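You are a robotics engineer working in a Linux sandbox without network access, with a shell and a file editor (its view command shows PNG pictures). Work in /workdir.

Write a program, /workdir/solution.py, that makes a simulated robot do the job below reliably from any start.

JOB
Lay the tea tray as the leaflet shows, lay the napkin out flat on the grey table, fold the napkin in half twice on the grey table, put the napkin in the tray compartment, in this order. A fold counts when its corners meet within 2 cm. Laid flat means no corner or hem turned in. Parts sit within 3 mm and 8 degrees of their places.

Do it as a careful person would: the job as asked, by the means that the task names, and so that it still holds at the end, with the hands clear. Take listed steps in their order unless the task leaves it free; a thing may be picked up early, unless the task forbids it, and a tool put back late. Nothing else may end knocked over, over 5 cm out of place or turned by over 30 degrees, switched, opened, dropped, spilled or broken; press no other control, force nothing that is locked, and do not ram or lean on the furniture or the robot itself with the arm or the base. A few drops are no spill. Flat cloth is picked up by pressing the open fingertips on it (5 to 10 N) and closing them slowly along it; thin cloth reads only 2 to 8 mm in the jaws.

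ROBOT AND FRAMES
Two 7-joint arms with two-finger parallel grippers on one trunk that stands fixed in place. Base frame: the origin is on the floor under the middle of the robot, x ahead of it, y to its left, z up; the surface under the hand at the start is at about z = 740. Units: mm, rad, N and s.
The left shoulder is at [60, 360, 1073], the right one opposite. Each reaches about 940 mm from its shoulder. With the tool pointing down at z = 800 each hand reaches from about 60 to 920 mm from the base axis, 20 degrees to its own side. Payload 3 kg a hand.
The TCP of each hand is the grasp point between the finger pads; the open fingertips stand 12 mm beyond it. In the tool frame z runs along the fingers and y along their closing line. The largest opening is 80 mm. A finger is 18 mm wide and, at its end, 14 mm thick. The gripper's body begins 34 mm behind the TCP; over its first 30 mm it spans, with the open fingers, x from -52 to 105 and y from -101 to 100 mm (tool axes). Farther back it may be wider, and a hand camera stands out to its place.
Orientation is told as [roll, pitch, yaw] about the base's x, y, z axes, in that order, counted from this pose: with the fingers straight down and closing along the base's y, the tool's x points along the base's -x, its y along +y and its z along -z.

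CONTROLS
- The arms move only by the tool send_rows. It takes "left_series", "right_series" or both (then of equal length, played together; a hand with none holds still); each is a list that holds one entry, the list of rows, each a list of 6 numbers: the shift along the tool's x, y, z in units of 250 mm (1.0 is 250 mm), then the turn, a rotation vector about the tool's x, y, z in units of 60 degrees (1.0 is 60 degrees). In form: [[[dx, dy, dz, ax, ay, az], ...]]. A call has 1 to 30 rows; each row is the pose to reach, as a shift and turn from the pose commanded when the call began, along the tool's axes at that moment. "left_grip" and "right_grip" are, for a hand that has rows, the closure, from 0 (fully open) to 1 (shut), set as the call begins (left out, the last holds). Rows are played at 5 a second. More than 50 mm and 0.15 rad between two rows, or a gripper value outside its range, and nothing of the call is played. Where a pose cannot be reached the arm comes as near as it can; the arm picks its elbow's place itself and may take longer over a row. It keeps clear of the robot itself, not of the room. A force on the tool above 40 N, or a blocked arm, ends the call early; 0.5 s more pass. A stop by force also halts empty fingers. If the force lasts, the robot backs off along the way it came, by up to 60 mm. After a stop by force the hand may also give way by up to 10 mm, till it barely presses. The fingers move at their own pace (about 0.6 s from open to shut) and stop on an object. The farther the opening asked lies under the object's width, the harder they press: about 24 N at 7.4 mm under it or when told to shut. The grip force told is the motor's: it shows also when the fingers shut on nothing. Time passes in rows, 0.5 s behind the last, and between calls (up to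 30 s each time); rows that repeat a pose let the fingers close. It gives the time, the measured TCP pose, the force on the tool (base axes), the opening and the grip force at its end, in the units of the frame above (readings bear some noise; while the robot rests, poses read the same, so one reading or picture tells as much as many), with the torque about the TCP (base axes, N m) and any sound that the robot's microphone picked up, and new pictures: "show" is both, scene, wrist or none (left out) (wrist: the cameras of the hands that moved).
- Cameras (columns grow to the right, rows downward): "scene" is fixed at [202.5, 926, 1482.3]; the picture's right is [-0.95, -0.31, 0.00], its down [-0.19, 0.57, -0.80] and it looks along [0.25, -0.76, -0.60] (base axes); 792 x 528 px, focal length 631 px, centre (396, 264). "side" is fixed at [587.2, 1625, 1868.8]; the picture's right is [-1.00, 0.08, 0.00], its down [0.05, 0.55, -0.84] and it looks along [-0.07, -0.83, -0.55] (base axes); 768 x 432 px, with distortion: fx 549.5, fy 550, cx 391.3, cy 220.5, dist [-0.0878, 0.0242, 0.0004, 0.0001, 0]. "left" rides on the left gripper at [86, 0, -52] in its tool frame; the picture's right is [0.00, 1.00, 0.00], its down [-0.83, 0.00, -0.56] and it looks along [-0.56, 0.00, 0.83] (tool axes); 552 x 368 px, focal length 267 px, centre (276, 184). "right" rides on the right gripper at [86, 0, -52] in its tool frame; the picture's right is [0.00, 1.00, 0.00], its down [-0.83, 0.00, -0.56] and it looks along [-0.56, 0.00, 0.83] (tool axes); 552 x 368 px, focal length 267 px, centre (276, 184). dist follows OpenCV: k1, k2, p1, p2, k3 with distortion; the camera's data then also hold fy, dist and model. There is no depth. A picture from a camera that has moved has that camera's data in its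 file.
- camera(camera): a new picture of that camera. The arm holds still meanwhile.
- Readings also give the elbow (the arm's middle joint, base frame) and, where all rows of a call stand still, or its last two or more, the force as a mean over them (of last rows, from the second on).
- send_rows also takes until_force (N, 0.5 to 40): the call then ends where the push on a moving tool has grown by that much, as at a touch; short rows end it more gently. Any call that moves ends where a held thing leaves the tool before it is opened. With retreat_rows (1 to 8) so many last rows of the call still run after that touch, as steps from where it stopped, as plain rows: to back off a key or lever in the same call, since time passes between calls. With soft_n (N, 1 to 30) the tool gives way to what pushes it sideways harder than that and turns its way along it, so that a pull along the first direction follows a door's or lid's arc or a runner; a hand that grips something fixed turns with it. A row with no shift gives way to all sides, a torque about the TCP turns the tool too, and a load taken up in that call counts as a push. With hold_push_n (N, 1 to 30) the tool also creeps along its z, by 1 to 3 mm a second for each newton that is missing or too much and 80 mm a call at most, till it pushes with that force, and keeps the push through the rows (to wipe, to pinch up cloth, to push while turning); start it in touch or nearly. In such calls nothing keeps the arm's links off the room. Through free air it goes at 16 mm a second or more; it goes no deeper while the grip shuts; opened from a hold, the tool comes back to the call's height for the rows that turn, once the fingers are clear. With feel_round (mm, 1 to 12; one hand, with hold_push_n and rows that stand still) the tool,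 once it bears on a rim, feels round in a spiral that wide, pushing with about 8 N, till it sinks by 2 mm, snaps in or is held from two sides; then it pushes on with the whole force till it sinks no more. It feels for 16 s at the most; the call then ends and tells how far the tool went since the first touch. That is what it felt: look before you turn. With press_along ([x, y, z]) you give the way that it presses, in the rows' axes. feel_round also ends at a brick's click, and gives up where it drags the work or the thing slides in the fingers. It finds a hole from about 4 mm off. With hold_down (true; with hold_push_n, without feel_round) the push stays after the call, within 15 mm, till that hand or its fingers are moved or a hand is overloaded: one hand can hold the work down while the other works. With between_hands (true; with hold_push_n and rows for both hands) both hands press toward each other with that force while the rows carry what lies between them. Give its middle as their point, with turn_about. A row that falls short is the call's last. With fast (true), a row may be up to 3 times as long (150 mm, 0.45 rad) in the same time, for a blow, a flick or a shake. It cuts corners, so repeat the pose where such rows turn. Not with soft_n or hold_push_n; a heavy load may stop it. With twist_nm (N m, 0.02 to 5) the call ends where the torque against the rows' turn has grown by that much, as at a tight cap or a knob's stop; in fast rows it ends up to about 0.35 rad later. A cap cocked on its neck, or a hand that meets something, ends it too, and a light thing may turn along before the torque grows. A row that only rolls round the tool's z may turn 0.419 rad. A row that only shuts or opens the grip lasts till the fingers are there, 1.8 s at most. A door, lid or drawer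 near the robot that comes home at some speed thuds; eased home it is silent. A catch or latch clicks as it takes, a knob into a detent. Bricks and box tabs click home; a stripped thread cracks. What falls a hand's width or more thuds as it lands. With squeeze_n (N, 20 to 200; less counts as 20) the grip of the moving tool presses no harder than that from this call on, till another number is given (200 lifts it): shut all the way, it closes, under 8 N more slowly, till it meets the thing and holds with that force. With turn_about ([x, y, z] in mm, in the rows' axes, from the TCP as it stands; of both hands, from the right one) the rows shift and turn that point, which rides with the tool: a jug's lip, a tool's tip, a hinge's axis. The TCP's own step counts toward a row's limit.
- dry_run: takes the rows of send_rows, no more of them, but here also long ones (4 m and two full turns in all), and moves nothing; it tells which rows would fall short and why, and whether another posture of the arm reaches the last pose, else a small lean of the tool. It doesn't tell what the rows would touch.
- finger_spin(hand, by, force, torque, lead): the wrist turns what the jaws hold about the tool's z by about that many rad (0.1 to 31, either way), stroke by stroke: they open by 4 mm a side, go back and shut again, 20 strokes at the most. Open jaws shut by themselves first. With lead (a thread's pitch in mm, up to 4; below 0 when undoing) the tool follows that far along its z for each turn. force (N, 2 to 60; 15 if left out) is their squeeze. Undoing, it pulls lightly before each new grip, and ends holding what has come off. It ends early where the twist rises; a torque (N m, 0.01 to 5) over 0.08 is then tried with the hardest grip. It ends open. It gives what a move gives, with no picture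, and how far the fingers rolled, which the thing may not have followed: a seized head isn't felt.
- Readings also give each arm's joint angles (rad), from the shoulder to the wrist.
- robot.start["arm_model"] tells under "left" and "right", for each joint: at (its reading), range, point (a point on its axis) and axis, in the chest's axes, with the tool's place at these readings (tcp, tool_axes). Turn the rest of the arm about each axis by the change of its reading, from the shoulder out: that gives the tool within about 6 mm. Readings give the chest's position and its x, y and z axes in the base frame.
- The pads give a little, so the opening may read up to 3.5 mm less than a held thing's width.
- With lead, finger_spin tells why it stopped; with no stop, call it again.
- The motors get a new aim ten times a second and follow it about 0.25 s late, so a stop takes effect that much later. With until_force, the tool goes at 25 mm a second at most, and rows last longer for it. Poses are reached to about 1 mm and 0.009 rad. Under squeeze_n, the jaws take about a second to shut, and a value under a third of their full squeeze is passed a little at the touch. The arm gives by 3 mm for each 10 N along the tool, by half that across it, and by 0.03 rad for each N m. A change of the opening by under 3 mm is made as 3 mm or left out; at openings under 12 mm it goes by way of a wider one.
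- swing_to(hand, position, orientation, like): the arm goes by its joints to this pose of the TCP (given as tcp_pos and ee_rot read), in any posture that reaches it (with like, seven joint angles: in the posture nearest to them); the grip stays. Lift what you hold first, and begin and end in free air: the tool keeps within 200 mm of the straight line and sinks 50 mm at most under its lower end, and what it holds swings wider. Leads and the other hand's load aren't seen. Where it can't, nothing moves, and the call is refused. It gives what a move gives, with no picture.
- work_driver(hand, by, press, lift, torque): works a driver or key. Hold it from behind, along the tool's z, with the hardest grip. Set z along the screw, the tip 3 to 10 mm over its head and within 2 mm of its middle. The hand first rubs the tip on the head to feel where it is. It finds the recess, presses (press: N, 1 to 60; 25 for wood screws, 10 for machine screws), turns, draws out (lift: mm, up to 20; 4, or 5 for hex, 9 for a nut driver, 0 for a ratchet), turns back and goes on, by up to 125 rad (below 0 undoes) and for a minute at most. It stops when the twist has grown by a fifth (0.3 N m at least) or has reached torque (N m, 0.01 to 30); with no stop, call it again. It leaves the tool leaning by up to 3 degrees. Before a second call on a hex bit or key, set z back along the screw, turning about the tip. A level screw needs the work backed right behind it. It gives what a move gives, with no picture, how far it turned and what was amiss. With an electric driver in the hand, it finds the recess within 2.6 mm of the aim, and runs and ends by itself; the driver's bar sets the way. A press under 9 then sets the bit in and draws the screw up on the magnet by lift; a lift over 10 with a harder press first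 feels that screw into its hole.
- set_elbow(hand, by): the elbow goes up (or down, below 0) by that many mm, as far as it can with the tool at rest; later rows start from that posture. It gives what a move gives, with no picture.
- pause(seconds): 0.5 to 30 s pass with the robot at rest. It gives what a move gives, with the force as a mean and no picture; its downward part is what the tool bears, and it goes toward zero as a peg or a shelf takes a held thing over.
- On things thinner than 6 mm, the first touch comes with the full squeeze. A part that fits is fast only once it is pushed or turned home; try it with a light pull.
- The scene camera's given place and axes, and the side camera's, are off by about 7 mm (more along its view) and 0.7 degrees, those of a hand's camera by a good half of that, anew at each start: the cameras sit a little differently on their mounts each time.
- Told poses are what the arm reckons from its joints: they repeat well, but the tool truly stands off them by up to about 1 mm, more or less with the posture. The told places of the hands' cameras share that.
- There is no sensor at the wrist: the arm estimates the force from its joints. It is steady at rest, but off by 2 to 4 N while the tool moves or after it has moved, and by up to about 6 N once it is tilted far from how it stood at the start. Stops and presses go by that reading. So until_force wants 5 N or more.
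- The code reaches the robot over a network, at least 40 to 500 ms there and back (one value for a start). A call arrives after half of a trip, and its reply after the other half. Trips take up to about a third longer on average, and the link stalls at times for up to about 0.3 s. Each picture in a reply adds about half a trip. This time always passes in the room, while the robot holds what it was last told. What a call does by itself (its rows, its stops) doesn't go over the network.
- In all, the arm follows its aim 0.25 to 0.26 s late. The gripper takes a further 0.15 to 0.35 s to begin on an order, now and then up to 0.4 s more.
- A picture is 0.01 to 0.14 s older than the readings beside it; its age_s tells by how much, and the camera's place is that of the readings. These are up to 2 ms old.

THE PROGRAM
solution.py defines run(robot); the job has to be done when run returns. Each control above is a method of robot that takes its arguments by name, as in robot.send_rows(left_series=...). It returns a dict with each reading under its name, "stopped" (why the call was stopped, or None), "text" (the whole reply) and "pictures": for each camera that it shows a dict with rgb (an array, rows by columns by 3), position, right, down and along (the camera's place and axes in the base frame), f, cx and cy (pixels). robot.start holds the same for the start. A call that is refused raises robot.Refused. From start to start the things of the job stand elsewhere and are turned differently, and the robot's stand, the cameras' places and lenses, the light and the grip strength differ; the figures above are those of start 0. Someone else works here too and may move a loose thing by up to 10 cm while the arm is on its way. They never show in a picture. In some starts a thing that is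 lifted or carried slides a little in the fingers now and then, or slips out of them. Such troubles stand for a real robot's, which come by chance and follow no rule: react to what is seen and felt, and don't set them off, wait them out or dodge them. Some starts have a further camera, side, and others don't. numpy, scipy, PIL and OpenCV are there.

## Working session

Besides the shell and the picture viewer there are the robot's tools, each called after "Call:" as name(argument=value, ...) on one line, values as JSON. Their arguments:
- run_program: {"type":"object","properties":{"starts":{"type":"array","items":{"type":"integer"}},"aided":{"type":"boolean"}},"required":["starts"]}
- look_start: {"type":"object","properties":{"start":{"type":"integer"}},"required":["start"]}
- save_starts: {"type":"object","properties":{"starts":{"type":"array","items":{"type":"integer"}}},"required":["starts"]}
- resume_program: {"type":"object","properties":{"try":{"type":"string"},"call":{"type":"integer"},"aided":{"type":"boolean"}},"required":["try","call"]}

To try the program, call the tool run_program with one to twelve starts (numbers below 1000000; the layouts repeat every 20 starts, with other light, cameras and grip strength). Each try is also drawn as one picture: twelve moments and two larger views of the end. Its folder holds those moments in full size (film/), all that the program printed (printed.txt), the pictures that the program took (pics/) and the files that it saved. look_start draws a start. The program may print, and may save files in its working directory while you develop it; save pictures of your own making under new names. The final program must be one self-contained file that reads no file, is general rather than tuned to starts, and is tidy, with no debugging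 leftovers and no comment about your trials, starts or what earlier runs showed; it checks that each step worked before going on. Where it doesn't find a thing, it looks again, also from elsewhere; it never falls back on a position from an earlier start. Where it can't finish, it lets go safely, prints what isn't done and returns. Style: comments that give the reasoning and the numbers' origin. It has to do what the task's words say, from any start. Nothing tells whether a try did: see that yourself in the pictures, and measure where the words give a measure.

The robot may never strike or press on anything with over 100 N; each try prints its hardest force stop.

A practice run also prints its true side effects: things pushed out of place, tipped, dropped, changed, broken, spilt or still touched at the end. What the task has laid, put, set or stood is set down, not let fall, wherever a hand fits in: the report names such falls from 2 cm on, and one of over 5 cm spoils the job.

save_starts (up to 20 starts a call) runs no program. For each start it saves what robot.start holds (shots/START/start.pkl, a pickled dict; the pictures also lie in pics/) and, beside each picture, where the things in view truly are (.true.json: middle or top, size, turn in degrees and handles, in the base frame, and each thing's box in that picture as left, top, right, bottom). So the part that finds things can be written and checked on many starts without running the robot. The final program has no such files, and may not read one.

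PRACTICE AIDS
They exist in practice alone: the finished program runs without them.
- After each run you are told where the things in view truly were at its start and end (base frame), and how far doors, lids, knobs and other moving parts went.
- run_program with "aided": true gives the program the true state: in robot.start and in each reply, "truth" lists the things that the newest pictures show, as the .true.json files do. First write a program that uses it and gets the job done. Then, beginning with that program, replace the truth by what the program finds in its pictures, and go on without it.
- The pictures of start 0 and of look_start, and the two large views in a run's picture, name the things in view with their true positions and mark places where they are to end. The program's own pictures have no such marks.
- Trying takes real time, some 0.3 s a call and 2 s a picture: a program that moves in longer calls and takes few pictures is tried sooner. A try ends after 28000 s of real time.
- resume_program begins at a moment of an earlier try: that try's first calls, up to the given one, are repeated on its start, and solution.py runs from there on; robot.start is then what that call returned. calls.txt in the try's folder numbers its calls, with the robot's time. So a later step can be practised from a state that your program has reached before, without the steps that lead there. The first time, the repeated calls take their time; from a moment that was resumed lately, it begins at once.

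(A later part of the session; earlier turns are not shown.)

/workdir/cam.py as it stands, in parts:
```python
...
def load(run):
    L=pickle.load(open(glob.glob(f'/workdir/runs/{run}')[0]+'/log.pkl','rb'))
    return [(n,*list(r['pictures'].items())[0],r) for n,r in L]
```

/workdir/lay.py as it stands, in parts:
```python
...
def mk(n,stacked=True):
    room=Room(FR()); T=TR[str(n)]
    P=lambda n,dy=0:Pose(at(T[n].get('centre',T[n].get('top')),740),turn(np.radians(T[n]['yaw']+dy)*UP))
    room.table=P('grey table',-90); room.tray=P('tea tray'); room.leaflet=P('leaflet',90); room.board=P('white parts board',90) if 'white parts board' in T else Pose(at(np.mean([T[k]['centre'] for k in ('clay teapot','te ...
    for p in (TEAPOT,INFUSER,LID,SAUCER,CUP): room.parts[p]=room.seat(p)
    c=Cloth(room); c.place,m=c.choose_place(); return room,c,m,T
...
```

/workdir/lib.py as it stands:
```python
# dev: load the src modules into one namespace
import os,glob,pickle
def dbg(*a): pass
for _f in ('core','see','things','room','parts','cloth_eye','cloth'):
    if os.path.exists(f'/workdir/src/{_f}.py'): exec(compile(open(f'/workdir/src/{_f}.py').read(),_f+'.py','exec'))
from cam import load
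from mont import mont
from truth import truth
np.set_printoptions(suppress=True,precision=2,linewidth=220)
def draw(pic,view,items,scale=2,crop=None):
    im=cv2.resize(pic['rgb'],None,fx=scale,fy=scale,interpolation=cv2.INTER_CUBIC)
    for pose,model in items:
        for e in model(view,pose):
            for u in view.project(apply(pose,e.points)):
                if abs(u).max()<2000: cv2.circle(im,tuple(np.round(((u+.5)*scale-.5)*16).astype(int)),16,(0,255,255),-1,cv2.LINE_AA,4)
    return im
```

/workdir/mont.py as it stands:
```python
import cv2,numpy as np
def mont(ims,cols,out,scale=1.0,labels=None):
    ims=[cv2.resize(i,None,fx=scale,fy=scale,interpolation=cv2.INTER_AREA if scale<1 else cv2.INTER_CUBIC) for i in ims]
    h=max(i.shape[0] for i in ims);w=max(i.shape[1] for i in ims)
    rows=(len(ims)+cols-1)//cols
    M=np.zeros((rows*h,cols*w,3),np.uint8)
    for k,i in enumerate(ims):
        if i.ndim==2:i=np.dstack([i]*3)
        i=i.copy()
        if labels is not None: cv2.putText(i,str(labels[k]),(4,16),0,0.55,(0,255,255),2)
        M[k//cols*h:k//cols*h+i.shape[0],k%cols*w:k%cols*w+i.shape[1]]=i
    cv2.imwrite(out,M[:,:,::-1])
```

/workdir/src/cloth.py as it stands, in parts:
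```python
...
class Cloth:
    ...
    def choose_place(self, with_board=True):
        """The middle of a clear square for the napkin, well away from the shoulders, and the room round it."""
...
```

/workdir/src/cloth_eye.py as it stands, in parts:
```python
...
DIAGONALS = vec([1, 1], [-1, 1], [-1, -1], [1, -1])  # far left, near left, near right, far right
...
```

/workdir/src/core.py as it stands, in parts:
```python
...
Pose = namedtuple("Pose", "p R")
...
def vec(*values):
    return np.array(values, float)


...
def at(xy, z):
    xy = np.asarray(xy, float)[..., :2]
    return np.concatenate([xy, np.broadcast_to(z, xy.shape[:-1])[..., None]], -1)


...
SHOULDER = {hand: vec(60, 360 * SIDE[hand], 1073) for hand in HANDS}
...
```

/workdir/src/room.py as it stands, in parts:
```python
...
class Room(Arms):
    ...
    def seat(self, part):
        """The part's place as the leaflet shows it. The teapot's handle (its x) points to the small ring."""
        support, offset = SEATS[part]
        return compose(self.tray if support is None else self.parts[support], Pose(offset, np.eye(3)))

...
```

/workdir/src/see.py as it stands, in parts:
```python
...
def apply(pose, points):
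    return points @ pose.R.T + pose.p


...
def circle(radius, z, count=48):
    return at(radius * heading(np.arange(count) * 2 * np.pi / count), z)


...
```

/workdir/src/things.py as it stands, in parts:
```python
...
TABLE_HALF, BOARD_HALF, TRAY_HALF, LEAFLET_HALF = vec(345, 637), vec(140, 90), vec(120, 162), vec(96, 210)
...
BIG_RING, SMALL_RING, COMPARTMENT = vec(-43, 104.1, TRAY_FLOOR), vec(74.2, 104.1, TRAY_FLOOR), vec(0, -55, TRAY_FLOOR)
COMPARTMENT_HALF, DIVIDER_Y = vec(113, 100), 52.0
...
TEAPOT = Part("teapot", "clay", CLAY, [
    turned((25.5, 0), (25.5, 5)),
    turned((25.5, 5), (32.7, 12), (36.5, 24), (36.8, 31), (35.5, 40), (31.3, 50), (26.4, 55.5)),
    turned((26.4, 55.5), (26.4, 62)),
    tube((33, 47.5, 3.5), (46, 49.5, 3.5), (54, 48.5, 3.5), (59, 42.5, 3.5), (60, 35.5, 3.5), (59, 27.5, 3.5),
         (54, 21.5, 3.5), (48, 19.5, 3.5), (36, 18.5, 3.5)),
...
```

View /workdir/v/a.jpg

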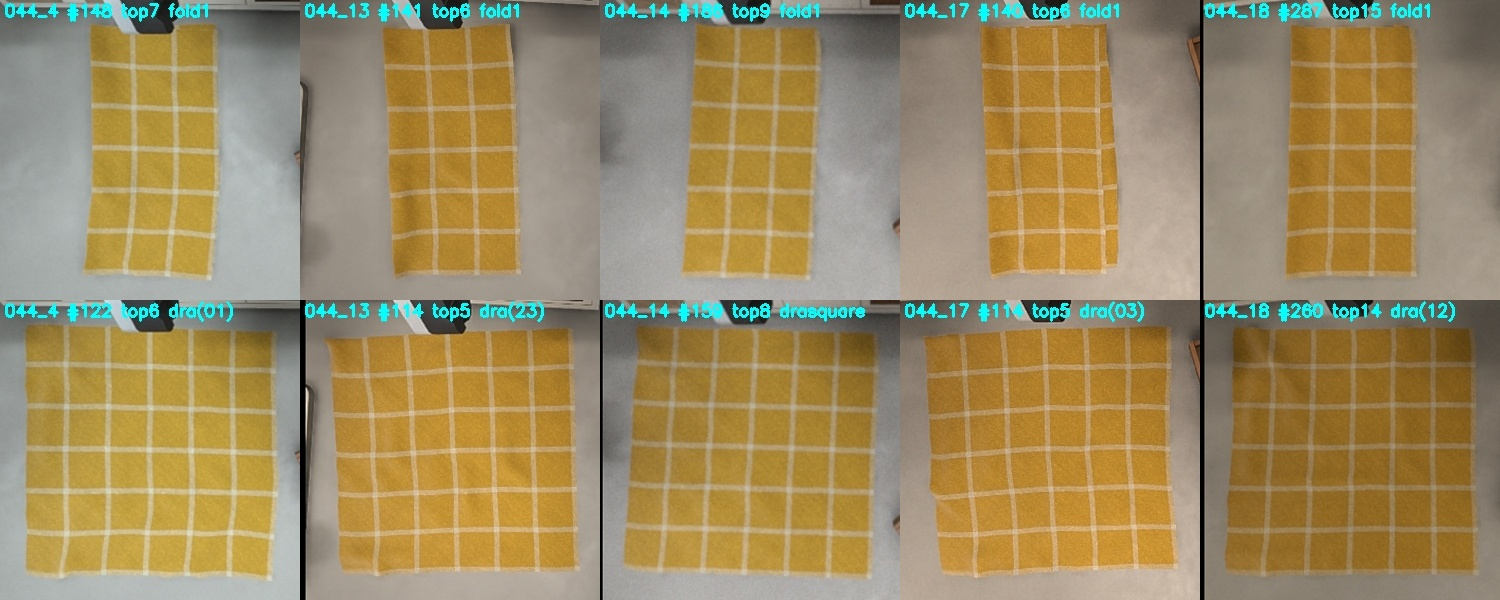

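```bash
cd /workdir; grep -E "^(DO|SEE|NAP|FLAWS)" runs/044_start2/out.txt | sed 's/, /,/g;s/\.0\b//g' | awk '/^SEE 8/{f=1} f' | grep -v "^SEE" | cut -c1-140; python3 crop.py 5 300 044_2:top4@3,top6@3,top8@3,top9@3,top10@3,top11@3,top12@3,top14@3,top16@3,top17@2
```

```text
NAP [[385,-67,741],[397,252,741],[701,214,746],[705,-48,741]] 0.89 760 [319.2 306.4 262.1 320.6] 
FLAWS [(-2,45,671,213),(-2,44,662,211),(0,44,652,-59)] 85
DO drag (0,3) 70.2 ['left','right'] [([691,203],[1,30]),([692,-38],[0,-24])] None
NAP [[386,-67,741],[397,252,741],[704,212,745],[708,-53,741]] 0.9 759 [319.2 309.6 265.1 322.3] 
FLAWS [(-3,43,673,211),(-6,43,658,210),(-1,43,669,-60)] 96
DO drag 3 31.5 ['right','left'] [([658,-50],[0,-25]),([655,199],[-0,25])] None
NAP [[385,-66,741],[397,252,741],[705,209,745],[707,-55,741]] 0.9 757 [318.2 311.  264.  322.2] 
FLAWS [(-2,43,675,209),(-2,42,669,208),(-1,42,663,-63)] 80
DO skim 1 30.8 ['left'] [([633,177],[0,70])] None
NAP [[403,-55,741],[392,261,741],[704,241,745],[723,-17,741]] 0.89 753 [316.2 312.7 258.7 322.2] 
FLAWS [(-1,46,673,240),(-1,45,684,-28),(-1,44,678,-29)] 82
DO drag (0,3) 67.3 ['left','right'] [([693,231],[-0,1]),([709,-10],[3,-55])] None
NAP [[403,-55,741],[393,262,741],[704,242,746],[726,-21,741]] 0.9 754 [317.2 311.7 264.  324.8] 
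FLAWS [(-1,44,665,237),(-2,43,673,239),(-3,43,656,238)] 86
DO drag 1 32 ['left','right'] [([665,226],[-2,25]),([685,-20],[2,-25])] None
NAP [[403,-56,741],[395,262,741],[706,238,745],[725,-24,741]] 0.9 755 [318.1 312.  262.7 323.6] 
FLAWS [(-1,43,673,235),(0,42,678,-36),(-1,41,667,235)] 82
DO drag (0,3) 62.3 ['left','right'] [([695,227],[-0,4]),([711,-15],[2,-48])] None
NAP [[403,-56,741],[396,262,741],[705,239,746],[727,-25,741]] 0.9 755 [318.1 309.9 265.  325.5] 
FLAWS [(-1,43,669,234),(-1,42,672,235),(-3,42,657,234)] 85
DO skim 2 28.2 ['left'] [([611,208],[-4,70])] None
NAP [[403,-56,741],[396,262,741],[706,239,745],[727,-25,741]] 0.9 753 [318.1 310.9 264.9 325.5] 
FLAWS [(-2,43,673,235),(-3,42,661,235),(-3,41,667,236)] 82
DO drag 3 31.5 ['right','left'] [([686,-24],[2,-25]),([669,224],[-2,25])] None
NAP [[405,-56,741],[396,262,741],[712,231,746],[728,-34,741]] 0.91 759 [318.1 317.6 265.5 323.7] 
FLAWS [(-11,35,681,238),(32,30,666,243),(-1,32,687,-41)] 75
DO drag (0,3) 60 ['left','right'] [([701,222],[-0,12]),([714,-25],[0,-39])] None
NAP [[405,-56,741],[397,261,741],[713,232,746],[730,-34,741]] 0.92 757 [317.1 317.4 266.6 325.7] 
FLAWS [(-1,38,696,-39),(-8,36,673,237),(-10,35,670,238)] 77
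DO drag 1 28.5 ['left','right'] [([680,225],[-1,23]),([698,-28],[1,-23])] None
```

View /workdir/v/a.jpg

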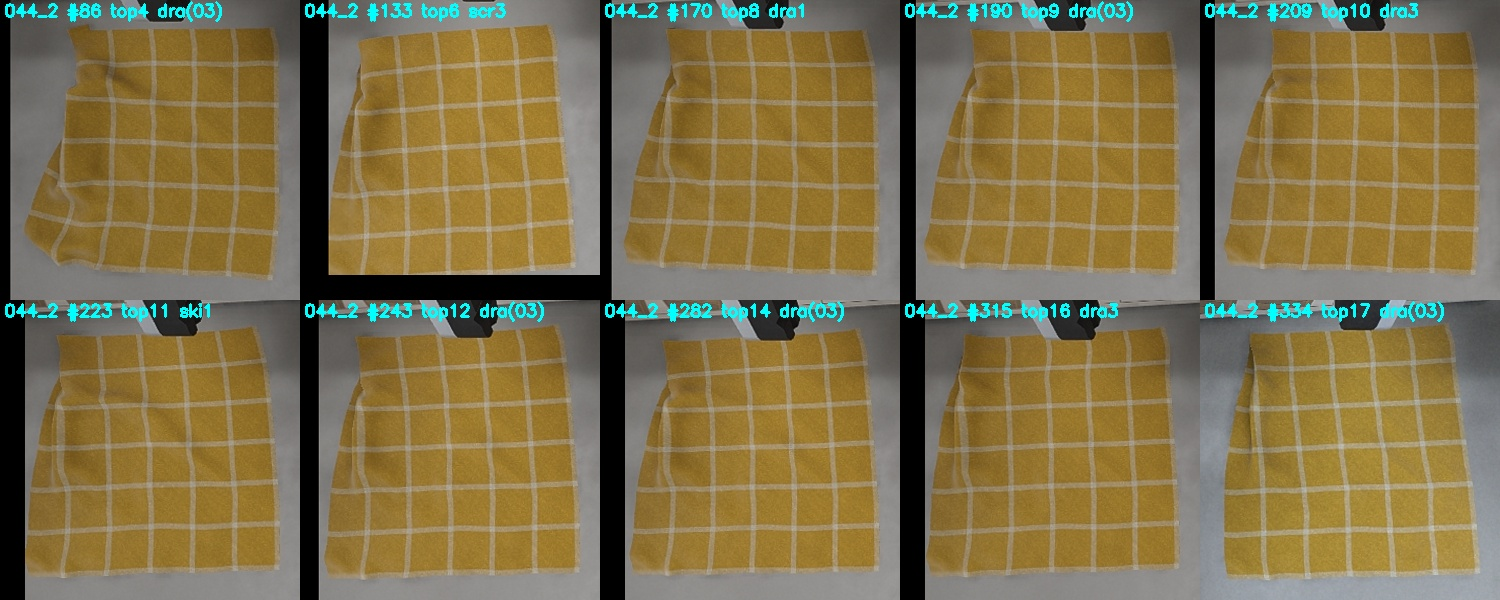

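```bash
cd /workdir; cat lay.py ed.py; sed -n 1,30p src/things.py; grep -n "SEATS" src/things.py; cat > /tmp/sch.py <<'E'
import sys; sys.path.insert(0,'/workdir')
from lay import *
ims=[]
for n in range(20):
    room,c,m,T=mk(n); im=np.full((230,375,3),255,np.uint8)
    P=lambda p:np.int32(np.stack([(720-np.asarray(p)[...,1])*0.275,(980-np.asarray(p)[...,0])*0.275],-1))
    R=lambda pose,h,col,o=(0,0,0):cv2.polylines(im,[P(apply(pose,at(DIAGONALS*h,0)+o))],True,col,1,cv2.LINE_AA)
    R(room.table,TABLE_HALF,(0,0,0));R(room.tray,TRAY_HALF,(30,70,140));R(room.tray,COMPARTMENT_HALF,(30,70,140),COMPARTMENT);R(room.board,BOARD_HALF,(200,100,0));R(room.leaflet,LEAFLET_HALF,(0,150,0))
    cv2.circle(im,tuple(map(int,P(room.seat(TEAPOT).p))),10,(0,0,200),1)
    R(Pose(at(c.place,0),np.eye(3)),vec(163,163),(0,180,230))
    p2,m2=c.choose_place(False);R(Pose(at(p2,0),np.eye(3)),vec(163,163),(230,0,230))
    cv2.polylines(im,[P(T['napkin']['corners'])],True,(0,140,255),2)
    for h in HANDS: cv2.circle(im,tuple(map(int,P(SHOULDER[h]))),int(345*.275),(170,170,170),1)
    cv2.putText(im,'%d m%.0f/%.0f'%(n,m,m2),(15,30),0,0.5,(0,0,0),1); ims.append(im)
cv2.imwrite('v/a.jpg',np.vstack([np.hstack(ims[k:k+4]) for k in range(0,20,4)]))
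E
python3 /tmp/sch.py
```

```text
exec(open('/workdir/lib.py').read())
import json
TR=json.load(open('/workdir/truth.json'))
class FR:
    start={}
def mk(n,stacked=True):
    room=Room(FR()); T=TR[str(n)]
    P=lambda n,dy=0:Pose(at(T[n].get('centre',T[n].get('top')),740),turn(np.radians(T[n]['yaw']+dy)*UP))
    room.table=P('grey table',-90); room.tray=P('tea tray'); room.leaflet=P('leaflet',90); room.board=P('white parts board',90) if 'white parts board' in T else Pose(at(np.mean([T[k]['centre'] for k in ('clay teapot','tea infuser','teapot lid','cup saucer','tea cup')],0),740),np.eye(3))
    for p in (TEAPOT,INFUSER,LID,SAUCER,CUP): room.parts[p]=room.seat(p)
    c=Cloth(room); c.place,m=c.choose_place(); return room,c,m,T
if __name__=='__main__':
  for n in range(20):
    room,c,m,T=mk(n); p2,m2=c.choose_place(False)
    print(n,'place',c.place,round(m),'noboard',p2,round(m2),'edge',round(room.table.p[0]-345),'leaf',round(room.leaflet.p[0]-LEAFLET_HALF[0]),round(room.leaflet.p[1]),'tray',room.tray.p[:2],T['tea tray']['yaw'],'board',room.board.p[:2],'nap',T['napkin']['centre'][:2],'left',round(room.table.p[1]+637))
def ed(f,*pairs):
    p='/workdir/src/'+f+'.py'; s=open(p).read()
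    for a,b in zip(pairs[::2],pairs[1::2]):
        if isinstance(a,tuple):
            i=s.index(a[0]); j=s.index(a[1],i) if a[1] else len(s); s=s[:i]+b+s[j:]
        else:
            assert s.count(a)==1,(s.count(a),a); s=s.replace(a,b)
    open(p,'w').write(s)


# ---------------------------------------------------------------- the things and their measures
# All in mm, taken from close-up pictures of the things. Each frame has its origin
# in the middle of the thing's underside.

TABLE_HALF, BOARD_HALF, TRAY_HALF, LEAFLET_HALF = vec(345, 637), vec(140, 90), vec(120, 162), vec(96, 210)
BOARD_TOP, TRAY_FLOOR, TRAY_RIM, TRAY_WALL, LEAFLET_TOP = 8.0, 8.0, 24.0, 5.75, 265.0
BIG_RING, SMALL_RING, COMPARTMENT = vec(-43, 104.1, TRAY_FLOOR), vec(74.2, 104.1, TRAY_FLOOR), vec(0, -55, TRAY_FLOOR)
COMPARTMENT_HALF, DIVIDER_Y = vec(113, 100), 52.0


def tray_edges(view, pose):
    eye, edges = local(pose, view.camera.p), []
    for outward, distance, ends in sides(TRAY_HALF):
        # From outside a wall its foot is the tray's outline, from inside its top.
        edges.append(line_edges(view, pose, *ends + UP * TRAY_RIM * (eye @ outward < distance), outward, WARM, 16))
        if eye @ outward < distance - 40:
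            edges.append(line_edges(view, pose, *ends + UP * TRAY_RIM - outward * TRAY_WALL, -outward, LIGHT, 16))
    for (centre, radius), side in itertools.product(((BIG_RING, 30.3), (SMALL_RING, 24.25)), (-1, 1)):
        edges.append(circle_edges(view, pose, centre + 3 * UP, radius - 2.85 * side, side, WARM))
    return edges


def board_edges(view, pose):
    return [line_edges(view, pose, *ends + UP * BOARD_TOP, outward, LIGHT, 30) for outward, _, ends in sides(BOARD_HALF)]


def pad_edges(view, pose):
    """The outline of the dark pads of the fully open fingers, in the tool frame."""
118:SEATS = {TEAPOT: (None, BIG_RING), INFUSER: (TEAPOT, 22 * UP), LID: (INFUSER, 43 * UP),
```

View /workdir/v/a.jpg

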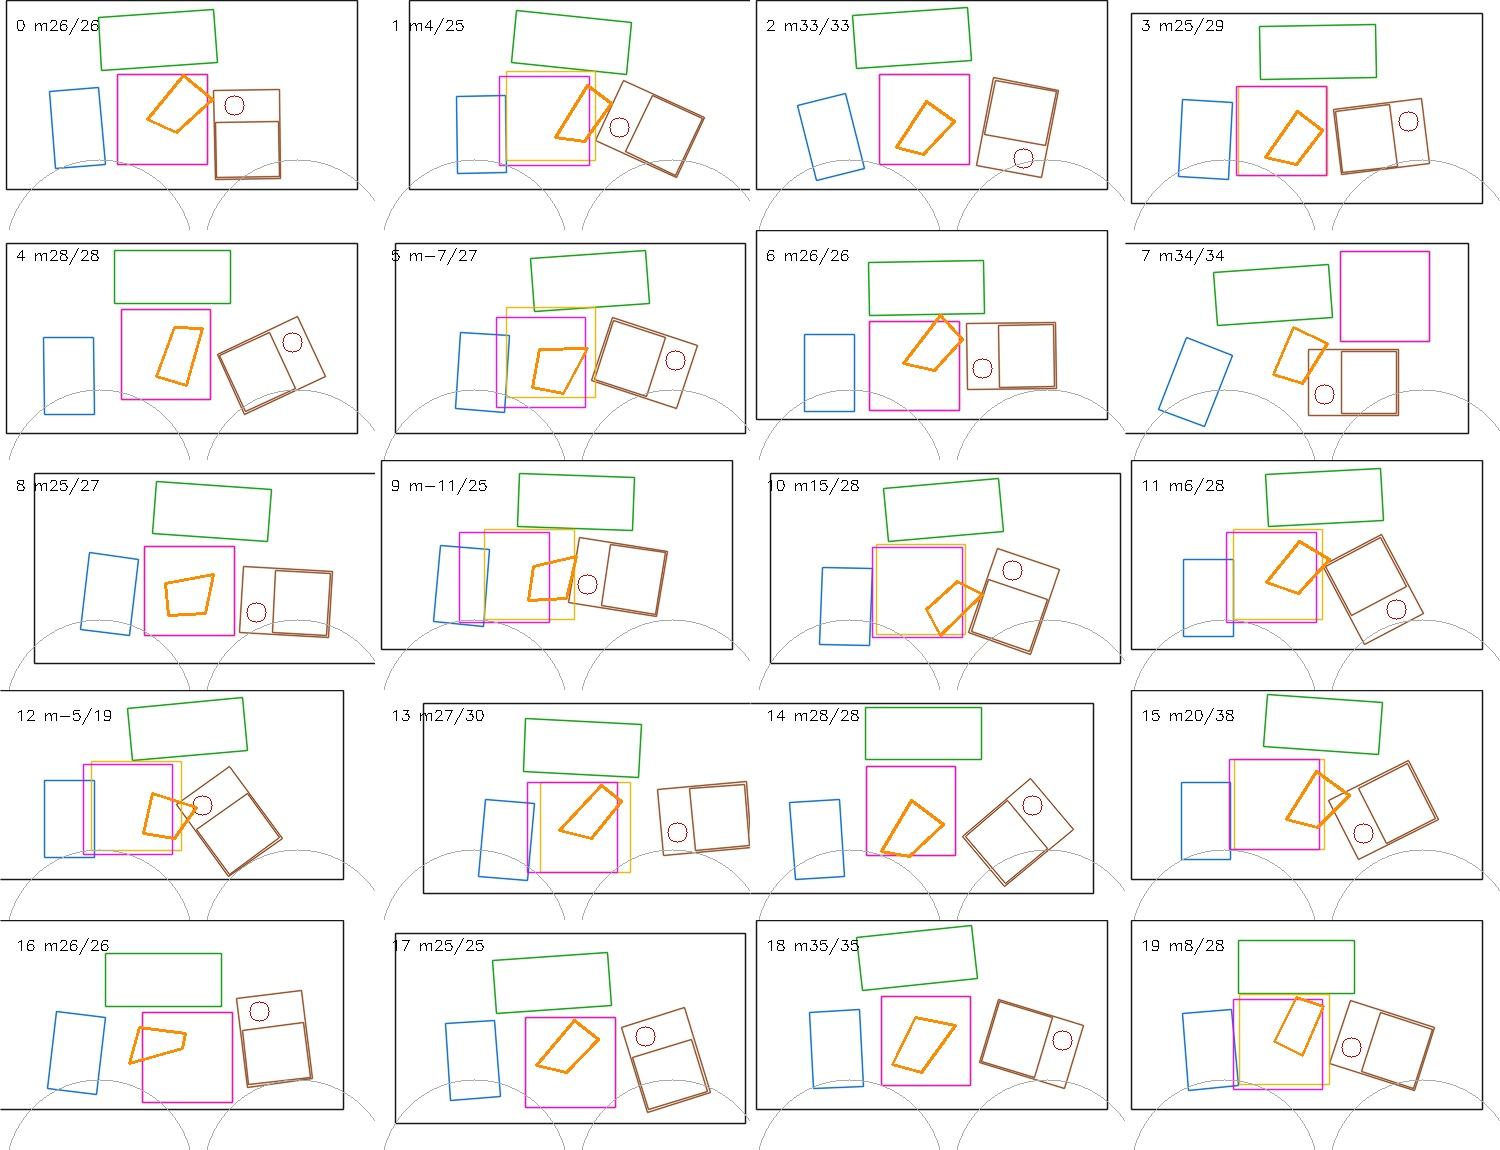

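```bash
cd /workdir; cat > /tmp/h.py <<'E'
import sys,pickle; sys.path.insert(0,'/workdir')
from mont import *
import json
TR=json.load(open('truth.json'))
ims=[];lab=[]
for n in (0,1,7,9,10,11,12,15):
    s=pickle.load(open(f'shots/{n}/start.pkl','rb')); c=np.array(TR[str(n)]['napkin']['centre'])+[0,-70,0]
    p=s['pictures']['scene']; best=None
    for cam in ('left','right','scene'):
        p=s['pictures'][cam]; d=c-np.array(p['position']); z=d@p['along']; u=p['cx']+p['f']*(d@p['right'])/z; v=p['cy']+p['f']*(d@p['down'])/z
        if 90<u<460 and 60<v<310 or cam=='scene': break
    g=np.stack(np.meshgrid(c[1]+np.linspace(190,-190,370),c[0]+np.linspace(170,-170,331)),-1)[...,::-1]
    d=np.concatenate([g,np.full(g.shape[:2]+(1,),755.)],-1)-p['position']; z=d@p['along']
    ims.append(cv2.remap(p['rgb'],np.float32(p['cx']+p['f']*(d@p['right'])/z),np.float32(p['cy']+p['f']*(d@p['down'])/z),cv2.INTER_CUBIC)); lab.append(f'{n} {cam}')
mont(ims,4,'v/a.jpg',1.0,lab)
E
python3 /tmp/h.py; cat src/parts.py | sed -n '/^class TeaSet/,$p' | sed -n '/def lay/,$p'
```

```text
    def lay(self):
        for part in SEATS:
            trouble = "it would not sit in its place"
            for _ in range(14):
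                if self.room.is_seated(part):
                    break
                try:
                    self.advance(part)
                except Failed as failure:
                    trouble = str(failure)
                    dbg("FAILED", trouble)
            if not self.room.is_seated(part):
                raise Failed(f"the {part.name} is not in its place: {trouble}")

    def advance(self, part):
        """Brings the part one move nearer to its seat."""
        room = self.room
        self.put_aside()
        self.find(part)
        hand = RIGHT if room.parts[part].p[1] < LOOKOUT[LEFT].p[1] - HANDS_APART else LEFT
        self.inspect(hand, part)
        if room.is_seated(part):
            return
        hand, grasp, spot = self.plan(part)
        room.go(OTHER[hand], LOOKOUT[OTHER[hand]])
        self.pick(hand, part, grasp)
        self.place(spot)
        if spot is None:
            self.check(part)

    def still_held(self):
        if self.holding and self.room.width(self.holding[0]) < self.holding[1].width - 6:
            self.holding = None
        return self.holding

    def put_aside(self):
        """Stands a part that is still in a hand on the table."""
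        if self.still_held():
            hand = self.holding[0]
            self.place(self.free_spot(hand, self.room.pose(hand).p))

    # ------------------------------------------------------------ seeing

    def find(self, part):
        room = self.room
        room.overview()
        if part not in room.parts:
            room.false_leads = []
        # Fingers, or taller things, may hide it from the lookouts.
        for y, x in itertools.product((450, 130, -200), (600, 400)):
            if part in room.parts:
                return
            hand = LEFT if y > 0 else RIGHT
            room.go(OTHER[hand], LOOKOUT[OTHER[hand]])
            room.find_parts(room.look_round(hand, vec(x, y, TABLE), 280))
        if part not in room.parts:
            raise Failed("it is not to be seen")

    def hide_others(self, views, part):
        """Masks the parts that stand nearer to the camera than this one."""
        middle = apply(self.room.parts[part], part.middle)
        for view, (other, pose) in itertools.product(views, self.room.parts.items()):
            if norm(apply(pose, other.middle) - view.camera.p) < norm(middle - view.camera.p) - 1:
                other.hide(view, pose)
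        return views

    def inspect(self, hand, part):
        room = self.room
        middle = apply(room.parts[part], part.middle)
        views = self.hide_others(room.look_round(hand, middle, HOVER + 25), part)
        score, pose = settle(views, part, [room.parts.pop(part)], room.ground)
        if score < 0.7:
            chart = Chart(middle, vec(150, 150), 3.0)
            score, pose = max((score, pose), find_part(views, part, chart, room.on_table(chart.points), room.ground), key=first)
        dbg("INSPECT", hand, part.name, score, off(part, pose))
        if score < 0.45:
            room.false_leads = room.false_leads[-2:] + [middle]
            raise Failed("it is no longer where it was seen")
        room.parts[part] = pose

    def check(self, part):
        """Measures a part that has just been seated, and the tray in the same pictures."""
        room = self.room
        views = self.hide_others(room.look_round(RIGHT, apply(room.parts[part], part.middle), HOVER + 35, (-0.6, 0.6)), part)
        free = fit(views, room.parts[part], part.seated_edges, FREE, (9, 5, 3, 2))
        level = fit(views, upright(part, free), part.seated_edges, UPRIGHT, (3, 2))
        free_score, level_score = (likeness(views, pose, part, part.seated_edges) for pose in (free, level))
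        room.parts[part] = level if level_score > 0.85 * free_score else free
        dbg("CHECK", part.name, free_score, level_score, off(part, free), off(part, level), "seat", local(room.seat(part), room.parts[part].p), room.is_seated(part))
        if max(free_score, level_score) < 0.45:
            del room.parts[part]

    def in_hand(self):
        """Measures the held part anew, as it may have slid or swung between the pads; gives the view and its pose in the tool."""
        if not self.still_held():
            raise Failed("it slipped out of the fingers")
        hand, part, held = self.holding
        view, found = self.room.look(hand), []
        slides = box(np.arange(-8, 9, 2), [0], np.arange(-4, 13, 2)) @ view.tool.R.T
        for swing in (None, 0, 0.2, -0.2, 0.45, -0.45):
            guess = compose(nudged(view.tool, vec(0, 0, 0, 0, swing or 0, 0)), held)
            if swing is not None:
                guess = scan([view], guess, part.edges, slides, over=7)[1]
            pose = fit([view], guess, part.edges, FREE / 3, (8, 4, 3, 2))
            found.append((likeness([view], pose, part), compose(inverse(view.tool), pose)))
            if found[-1][0] > 0.65:
                break
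        dbg("HELD", part.name, vec(*map(first, found)) * 100, "slid", apply(best_of(found), part.middle) - apply(held, part.middle), off(part, compose(view.tool, best_of(found))))
        self.holding = hand, part, best_of(found)
        return view, best_of(found)

    # ------------------------------------------------------------ planning

    def merit(self, hand, pose, opening, obstacles):
        """How good a pose is to take or leave a part at; minus infinity if the hand cannot be there."""
        ease = min(comfort(hand, p) for p in (pose, drawn_back(pose, HOVER), shifted(pose, HOVER * UP)))
        if ease < 0 or SIDE[hand] * (pose.p[1] - LOOKOUT[OTHER[hand]].p[1]) < HANDS_APART:
            return -np.inf
        corners = hand_corners(pose, opening)
        room = min(clearance(pose, opening, obstacles), 3 * np.min(corners[:, 2] - self.room.ground(corners)), 16)
        return np.sqrt(room) + ease - 2 * norm(lean_of(-pose.R[:, 2])) ** 2 - 0.1 * yaw_and_lean(hand, pose)[2] if room > 1 else -np.inf

    def leave_pose(self, hand, part, held, spot):
        """The best (merit, tool pose) that stands the held part upright on `spot`, or with None in its seat."""
        room = self.room
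        place = room.seat(part) if spot is None else Pose(spot, np.eye(3))
        obstacles = room.obstacles(but=part)
        if spot is None:  # what lies right under the part is its seat, not in the way
            obstacles = obstacles[norm((obstacles - place.p)[:, :2]) > 30]
        spins = [0] if part is TEAPOT and spot is None else np.radians(np.arange(0, 360, 10))
        poses = [compose(nudged(place, vec(0, 0, 0, 0, 0, spin)), inverse(held)) for spin in spins]
        return max(((self.merit(hand, pose, part.width + RELEASE_GAP, obstacles), pose) for pose in poses), key=first)

    def free_spot(self, hand, near):
        """Level ground with room around it, that this hand and the right one both reach."""
        room = self.room
        spots = room.chart.points[::4, ::4].reshape(-1, 2)
        good = (outside(room.table, TABLE_HALF, spots) < -65) & (abs(outside(room.board, BOARD_HALF, spots)) > 36)
        good &= outside(room.tray, TRAY_HALF, spots) > 0
        for reacher in (hand, RIGHT):
            good &= abs(norm(spots - SHOULDER[reacher][:2]) - 540) < 195
            good &= SIDE[reacher] * (spots[:, 1] - LOOKOUT[OTHER[reacher]].p[1]) > HANDS_APART + 10
        if not good.any():
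            raise Failed("there is no room to stand it on the table")
        spots = spots[good]
        spot = spots[np.argmax(np.minimum(cKDTree(room.obstacles()[:, :2]).query(spots)[0], 100) - 0.05 * norm(spots - near[:2]))]
        return at(spot, room.ground(spot))

    def plan(self, part):
        """The hand, its pose on the part, and the spot to stand the part on (None: its seat)."""
        pose, obstacles = self.room.parts[part], self.room.obstacles(but=part)
        if part is not TEAPOT:  # a round part has no front; this way one closing line is level
            pose = Pose(pose.p, tipped(lean_of(pose.R[:, 2])) @ turn(bearing(pose.R[:, 2]) * UP))
        for hand, to_seat in ((RIGHT, True), (LEFT, False), (RIGHT, False)):
            spot = None if to_seat else self.free_spot(hand, pose.p)
            leaving, options = {}, []
            for index, (pitch, grip) in enumerate(grips(part)):
                taking = self.merit(hand, compose(pose, grip), min(part.width + GRASP_GAP, 80), obstacles)
                if taking > -np.inf and not (to_seat and (pitch or tilt_of(pose) > 0.6)):
                    kind = index if part is TEAPOT else pitch
                    if kind not in leaving:
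                        leaving[kind] = self.leave_pose(hand, part, inverse(grip), spot)[0]
                    options.append((taking + leaving[kind], compose(pose, grip)))
            if options and max(options, key=first)[0] > -np.inf:
                dbg("PLAN", part.name, hand, spot, max(options, key=first)[0], yaw_and_lean(hand, best_of(options)))
                return hand, best_of(options), spot
        raise Failed("no hand can take it as it lies")

    # ------------------------------------------------------------ handling

    def pick(self, hand, part, grasp):
        room = self.room
        room.go(hand, drawn_back(grasp, HOVER), opening=80)
        # Someone may have moved the part meanwhile: look once more above it, and again round it before closing.
        for back, options in ((50, {"opening": part.width + GRASP_GAP}), (0, {"until_force": 8}), (0, None)):
            view = self.hide_others([room.look(hand)], part)[0]
            seen = fit([view], room.parts[part], part.edges, vec(3, 3, 3, 1e-5, 1e-5, 1e-5), (9, 5, 3))
            dbg("NEAR", back, likeness([view], seen, part), seen.p - room.parts[part].p)
            there = likeness([view], seen, part) > 0.3 and norm(seen.p - room.parts[part].p) < 6
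            if not there or (options and not room.move({hand: [drawn_back(grasp, back)] * 2}, step=30, **options)):
                room.move({hand: drawn_back(grasp, HOVER)}, step=20)
                raise Failed("it is not where the fingers came to take it")
        room.rest([hand], 3, opening=0)
        if abs(room.width(hand) - part.width + 1) > 4.5:
            room.rest([hand], 2, opening=max(room.width(hand), part.width) + RELEASE_GAP)
            room.move({hand: drawn_back(grasp, HOVER)}, step=20)
            raise Failed("the fingers did not close on it")
        self.holding = hand, part, compose(inverse(room.pose(hand)), room.parts.pop(part))
        room.false_leads = []
        room.shift([hand], 40 * UP, step=15)

    def place(self, spot):
        """Stands the held part on `spot`, or with None in its seat."""
        room, (hand, part, _) = self.room, self.holding
        held = self.in_hand()[1]
        merit, goal = self.leave_pose(hand, part, held, spot)
        if merit == -np.inf and spot is None:
            raise Failed("it has shifted too far in the fingers")
        room.go(hand, shifted(goal, (HOVER if spot is None else 40) * UP), load=apply(held, part.points))
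        view, held = self.in_hand()
        if spot is None:
            self.aim(view, part, held)
        place = room.seat(part) if spot is None else Pose(spot, np.eye(3))
        if part is not TEAPOT or spot is not None:
            place = Pose(place.p, upright(part, compose(view.tool, held)).R)
        goal = compose(place, inverse(held))
        # Stop just above the seat's rim, so that the last move is short and hence exact.
        entry = shifted(goal, (12 + (part.pieces[0][:, 2].max() if spot is None else 0)) * UP)
        room.move({hand: [entry] * 2}, step=25)
        room.move({hand: shifted(goal, -6 * UP)}, step=2.5, until_force=6)
        standing = compose(room.pose(hand), held)
        dbg("DOWN", part.name, standing.p - place.p, "merit", merit)
        if spot is None and standing.p[2] > place.p[2] + 5.5:
            room.move({hand: shifted(entry, 20 * UP)}, step=15)
            raise Failed("it does not go into its seat")
        room.rest([hand], 2, opening=part.width + RELEASE_GAP)
        self.holding, room.parts[part] = None, standing
        room.move({hand: [drawn_back(room.pose(hand), back) for back in (10, 30, 75)]}, step=25)

    def aim(self, view, part, held):
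        """Measures the seat in the picture that shows the held part, so that the camera's errors cancel."""
        room, support = self.room, SEATS[part][0]
        part.hide(view, compose(view.tool, held))
        for other in set(room.parts) - {support} - ({TEAPOT} if support is INFUSER else set()):
            other.hide(view, room.parts[other])
        before, model = (room.tray, tray_edges) if support is None else (room.parts[support], support.seated_edges)
        seen = fit([view], before, model, LEVEL, (7, 4, 2))
        dbg("AIM", agreement([view], seen, model), seen.p - before.p, off(support or "tray", seen))
        if agreement([view], seen, model)[0] < 0.4:
            room.parts.pop(support, None)
            raise Failed("its seat is no longer where it was seen")
        if support is None:
            room.tray = seen
        else:
            room.parts[support] = seen
```

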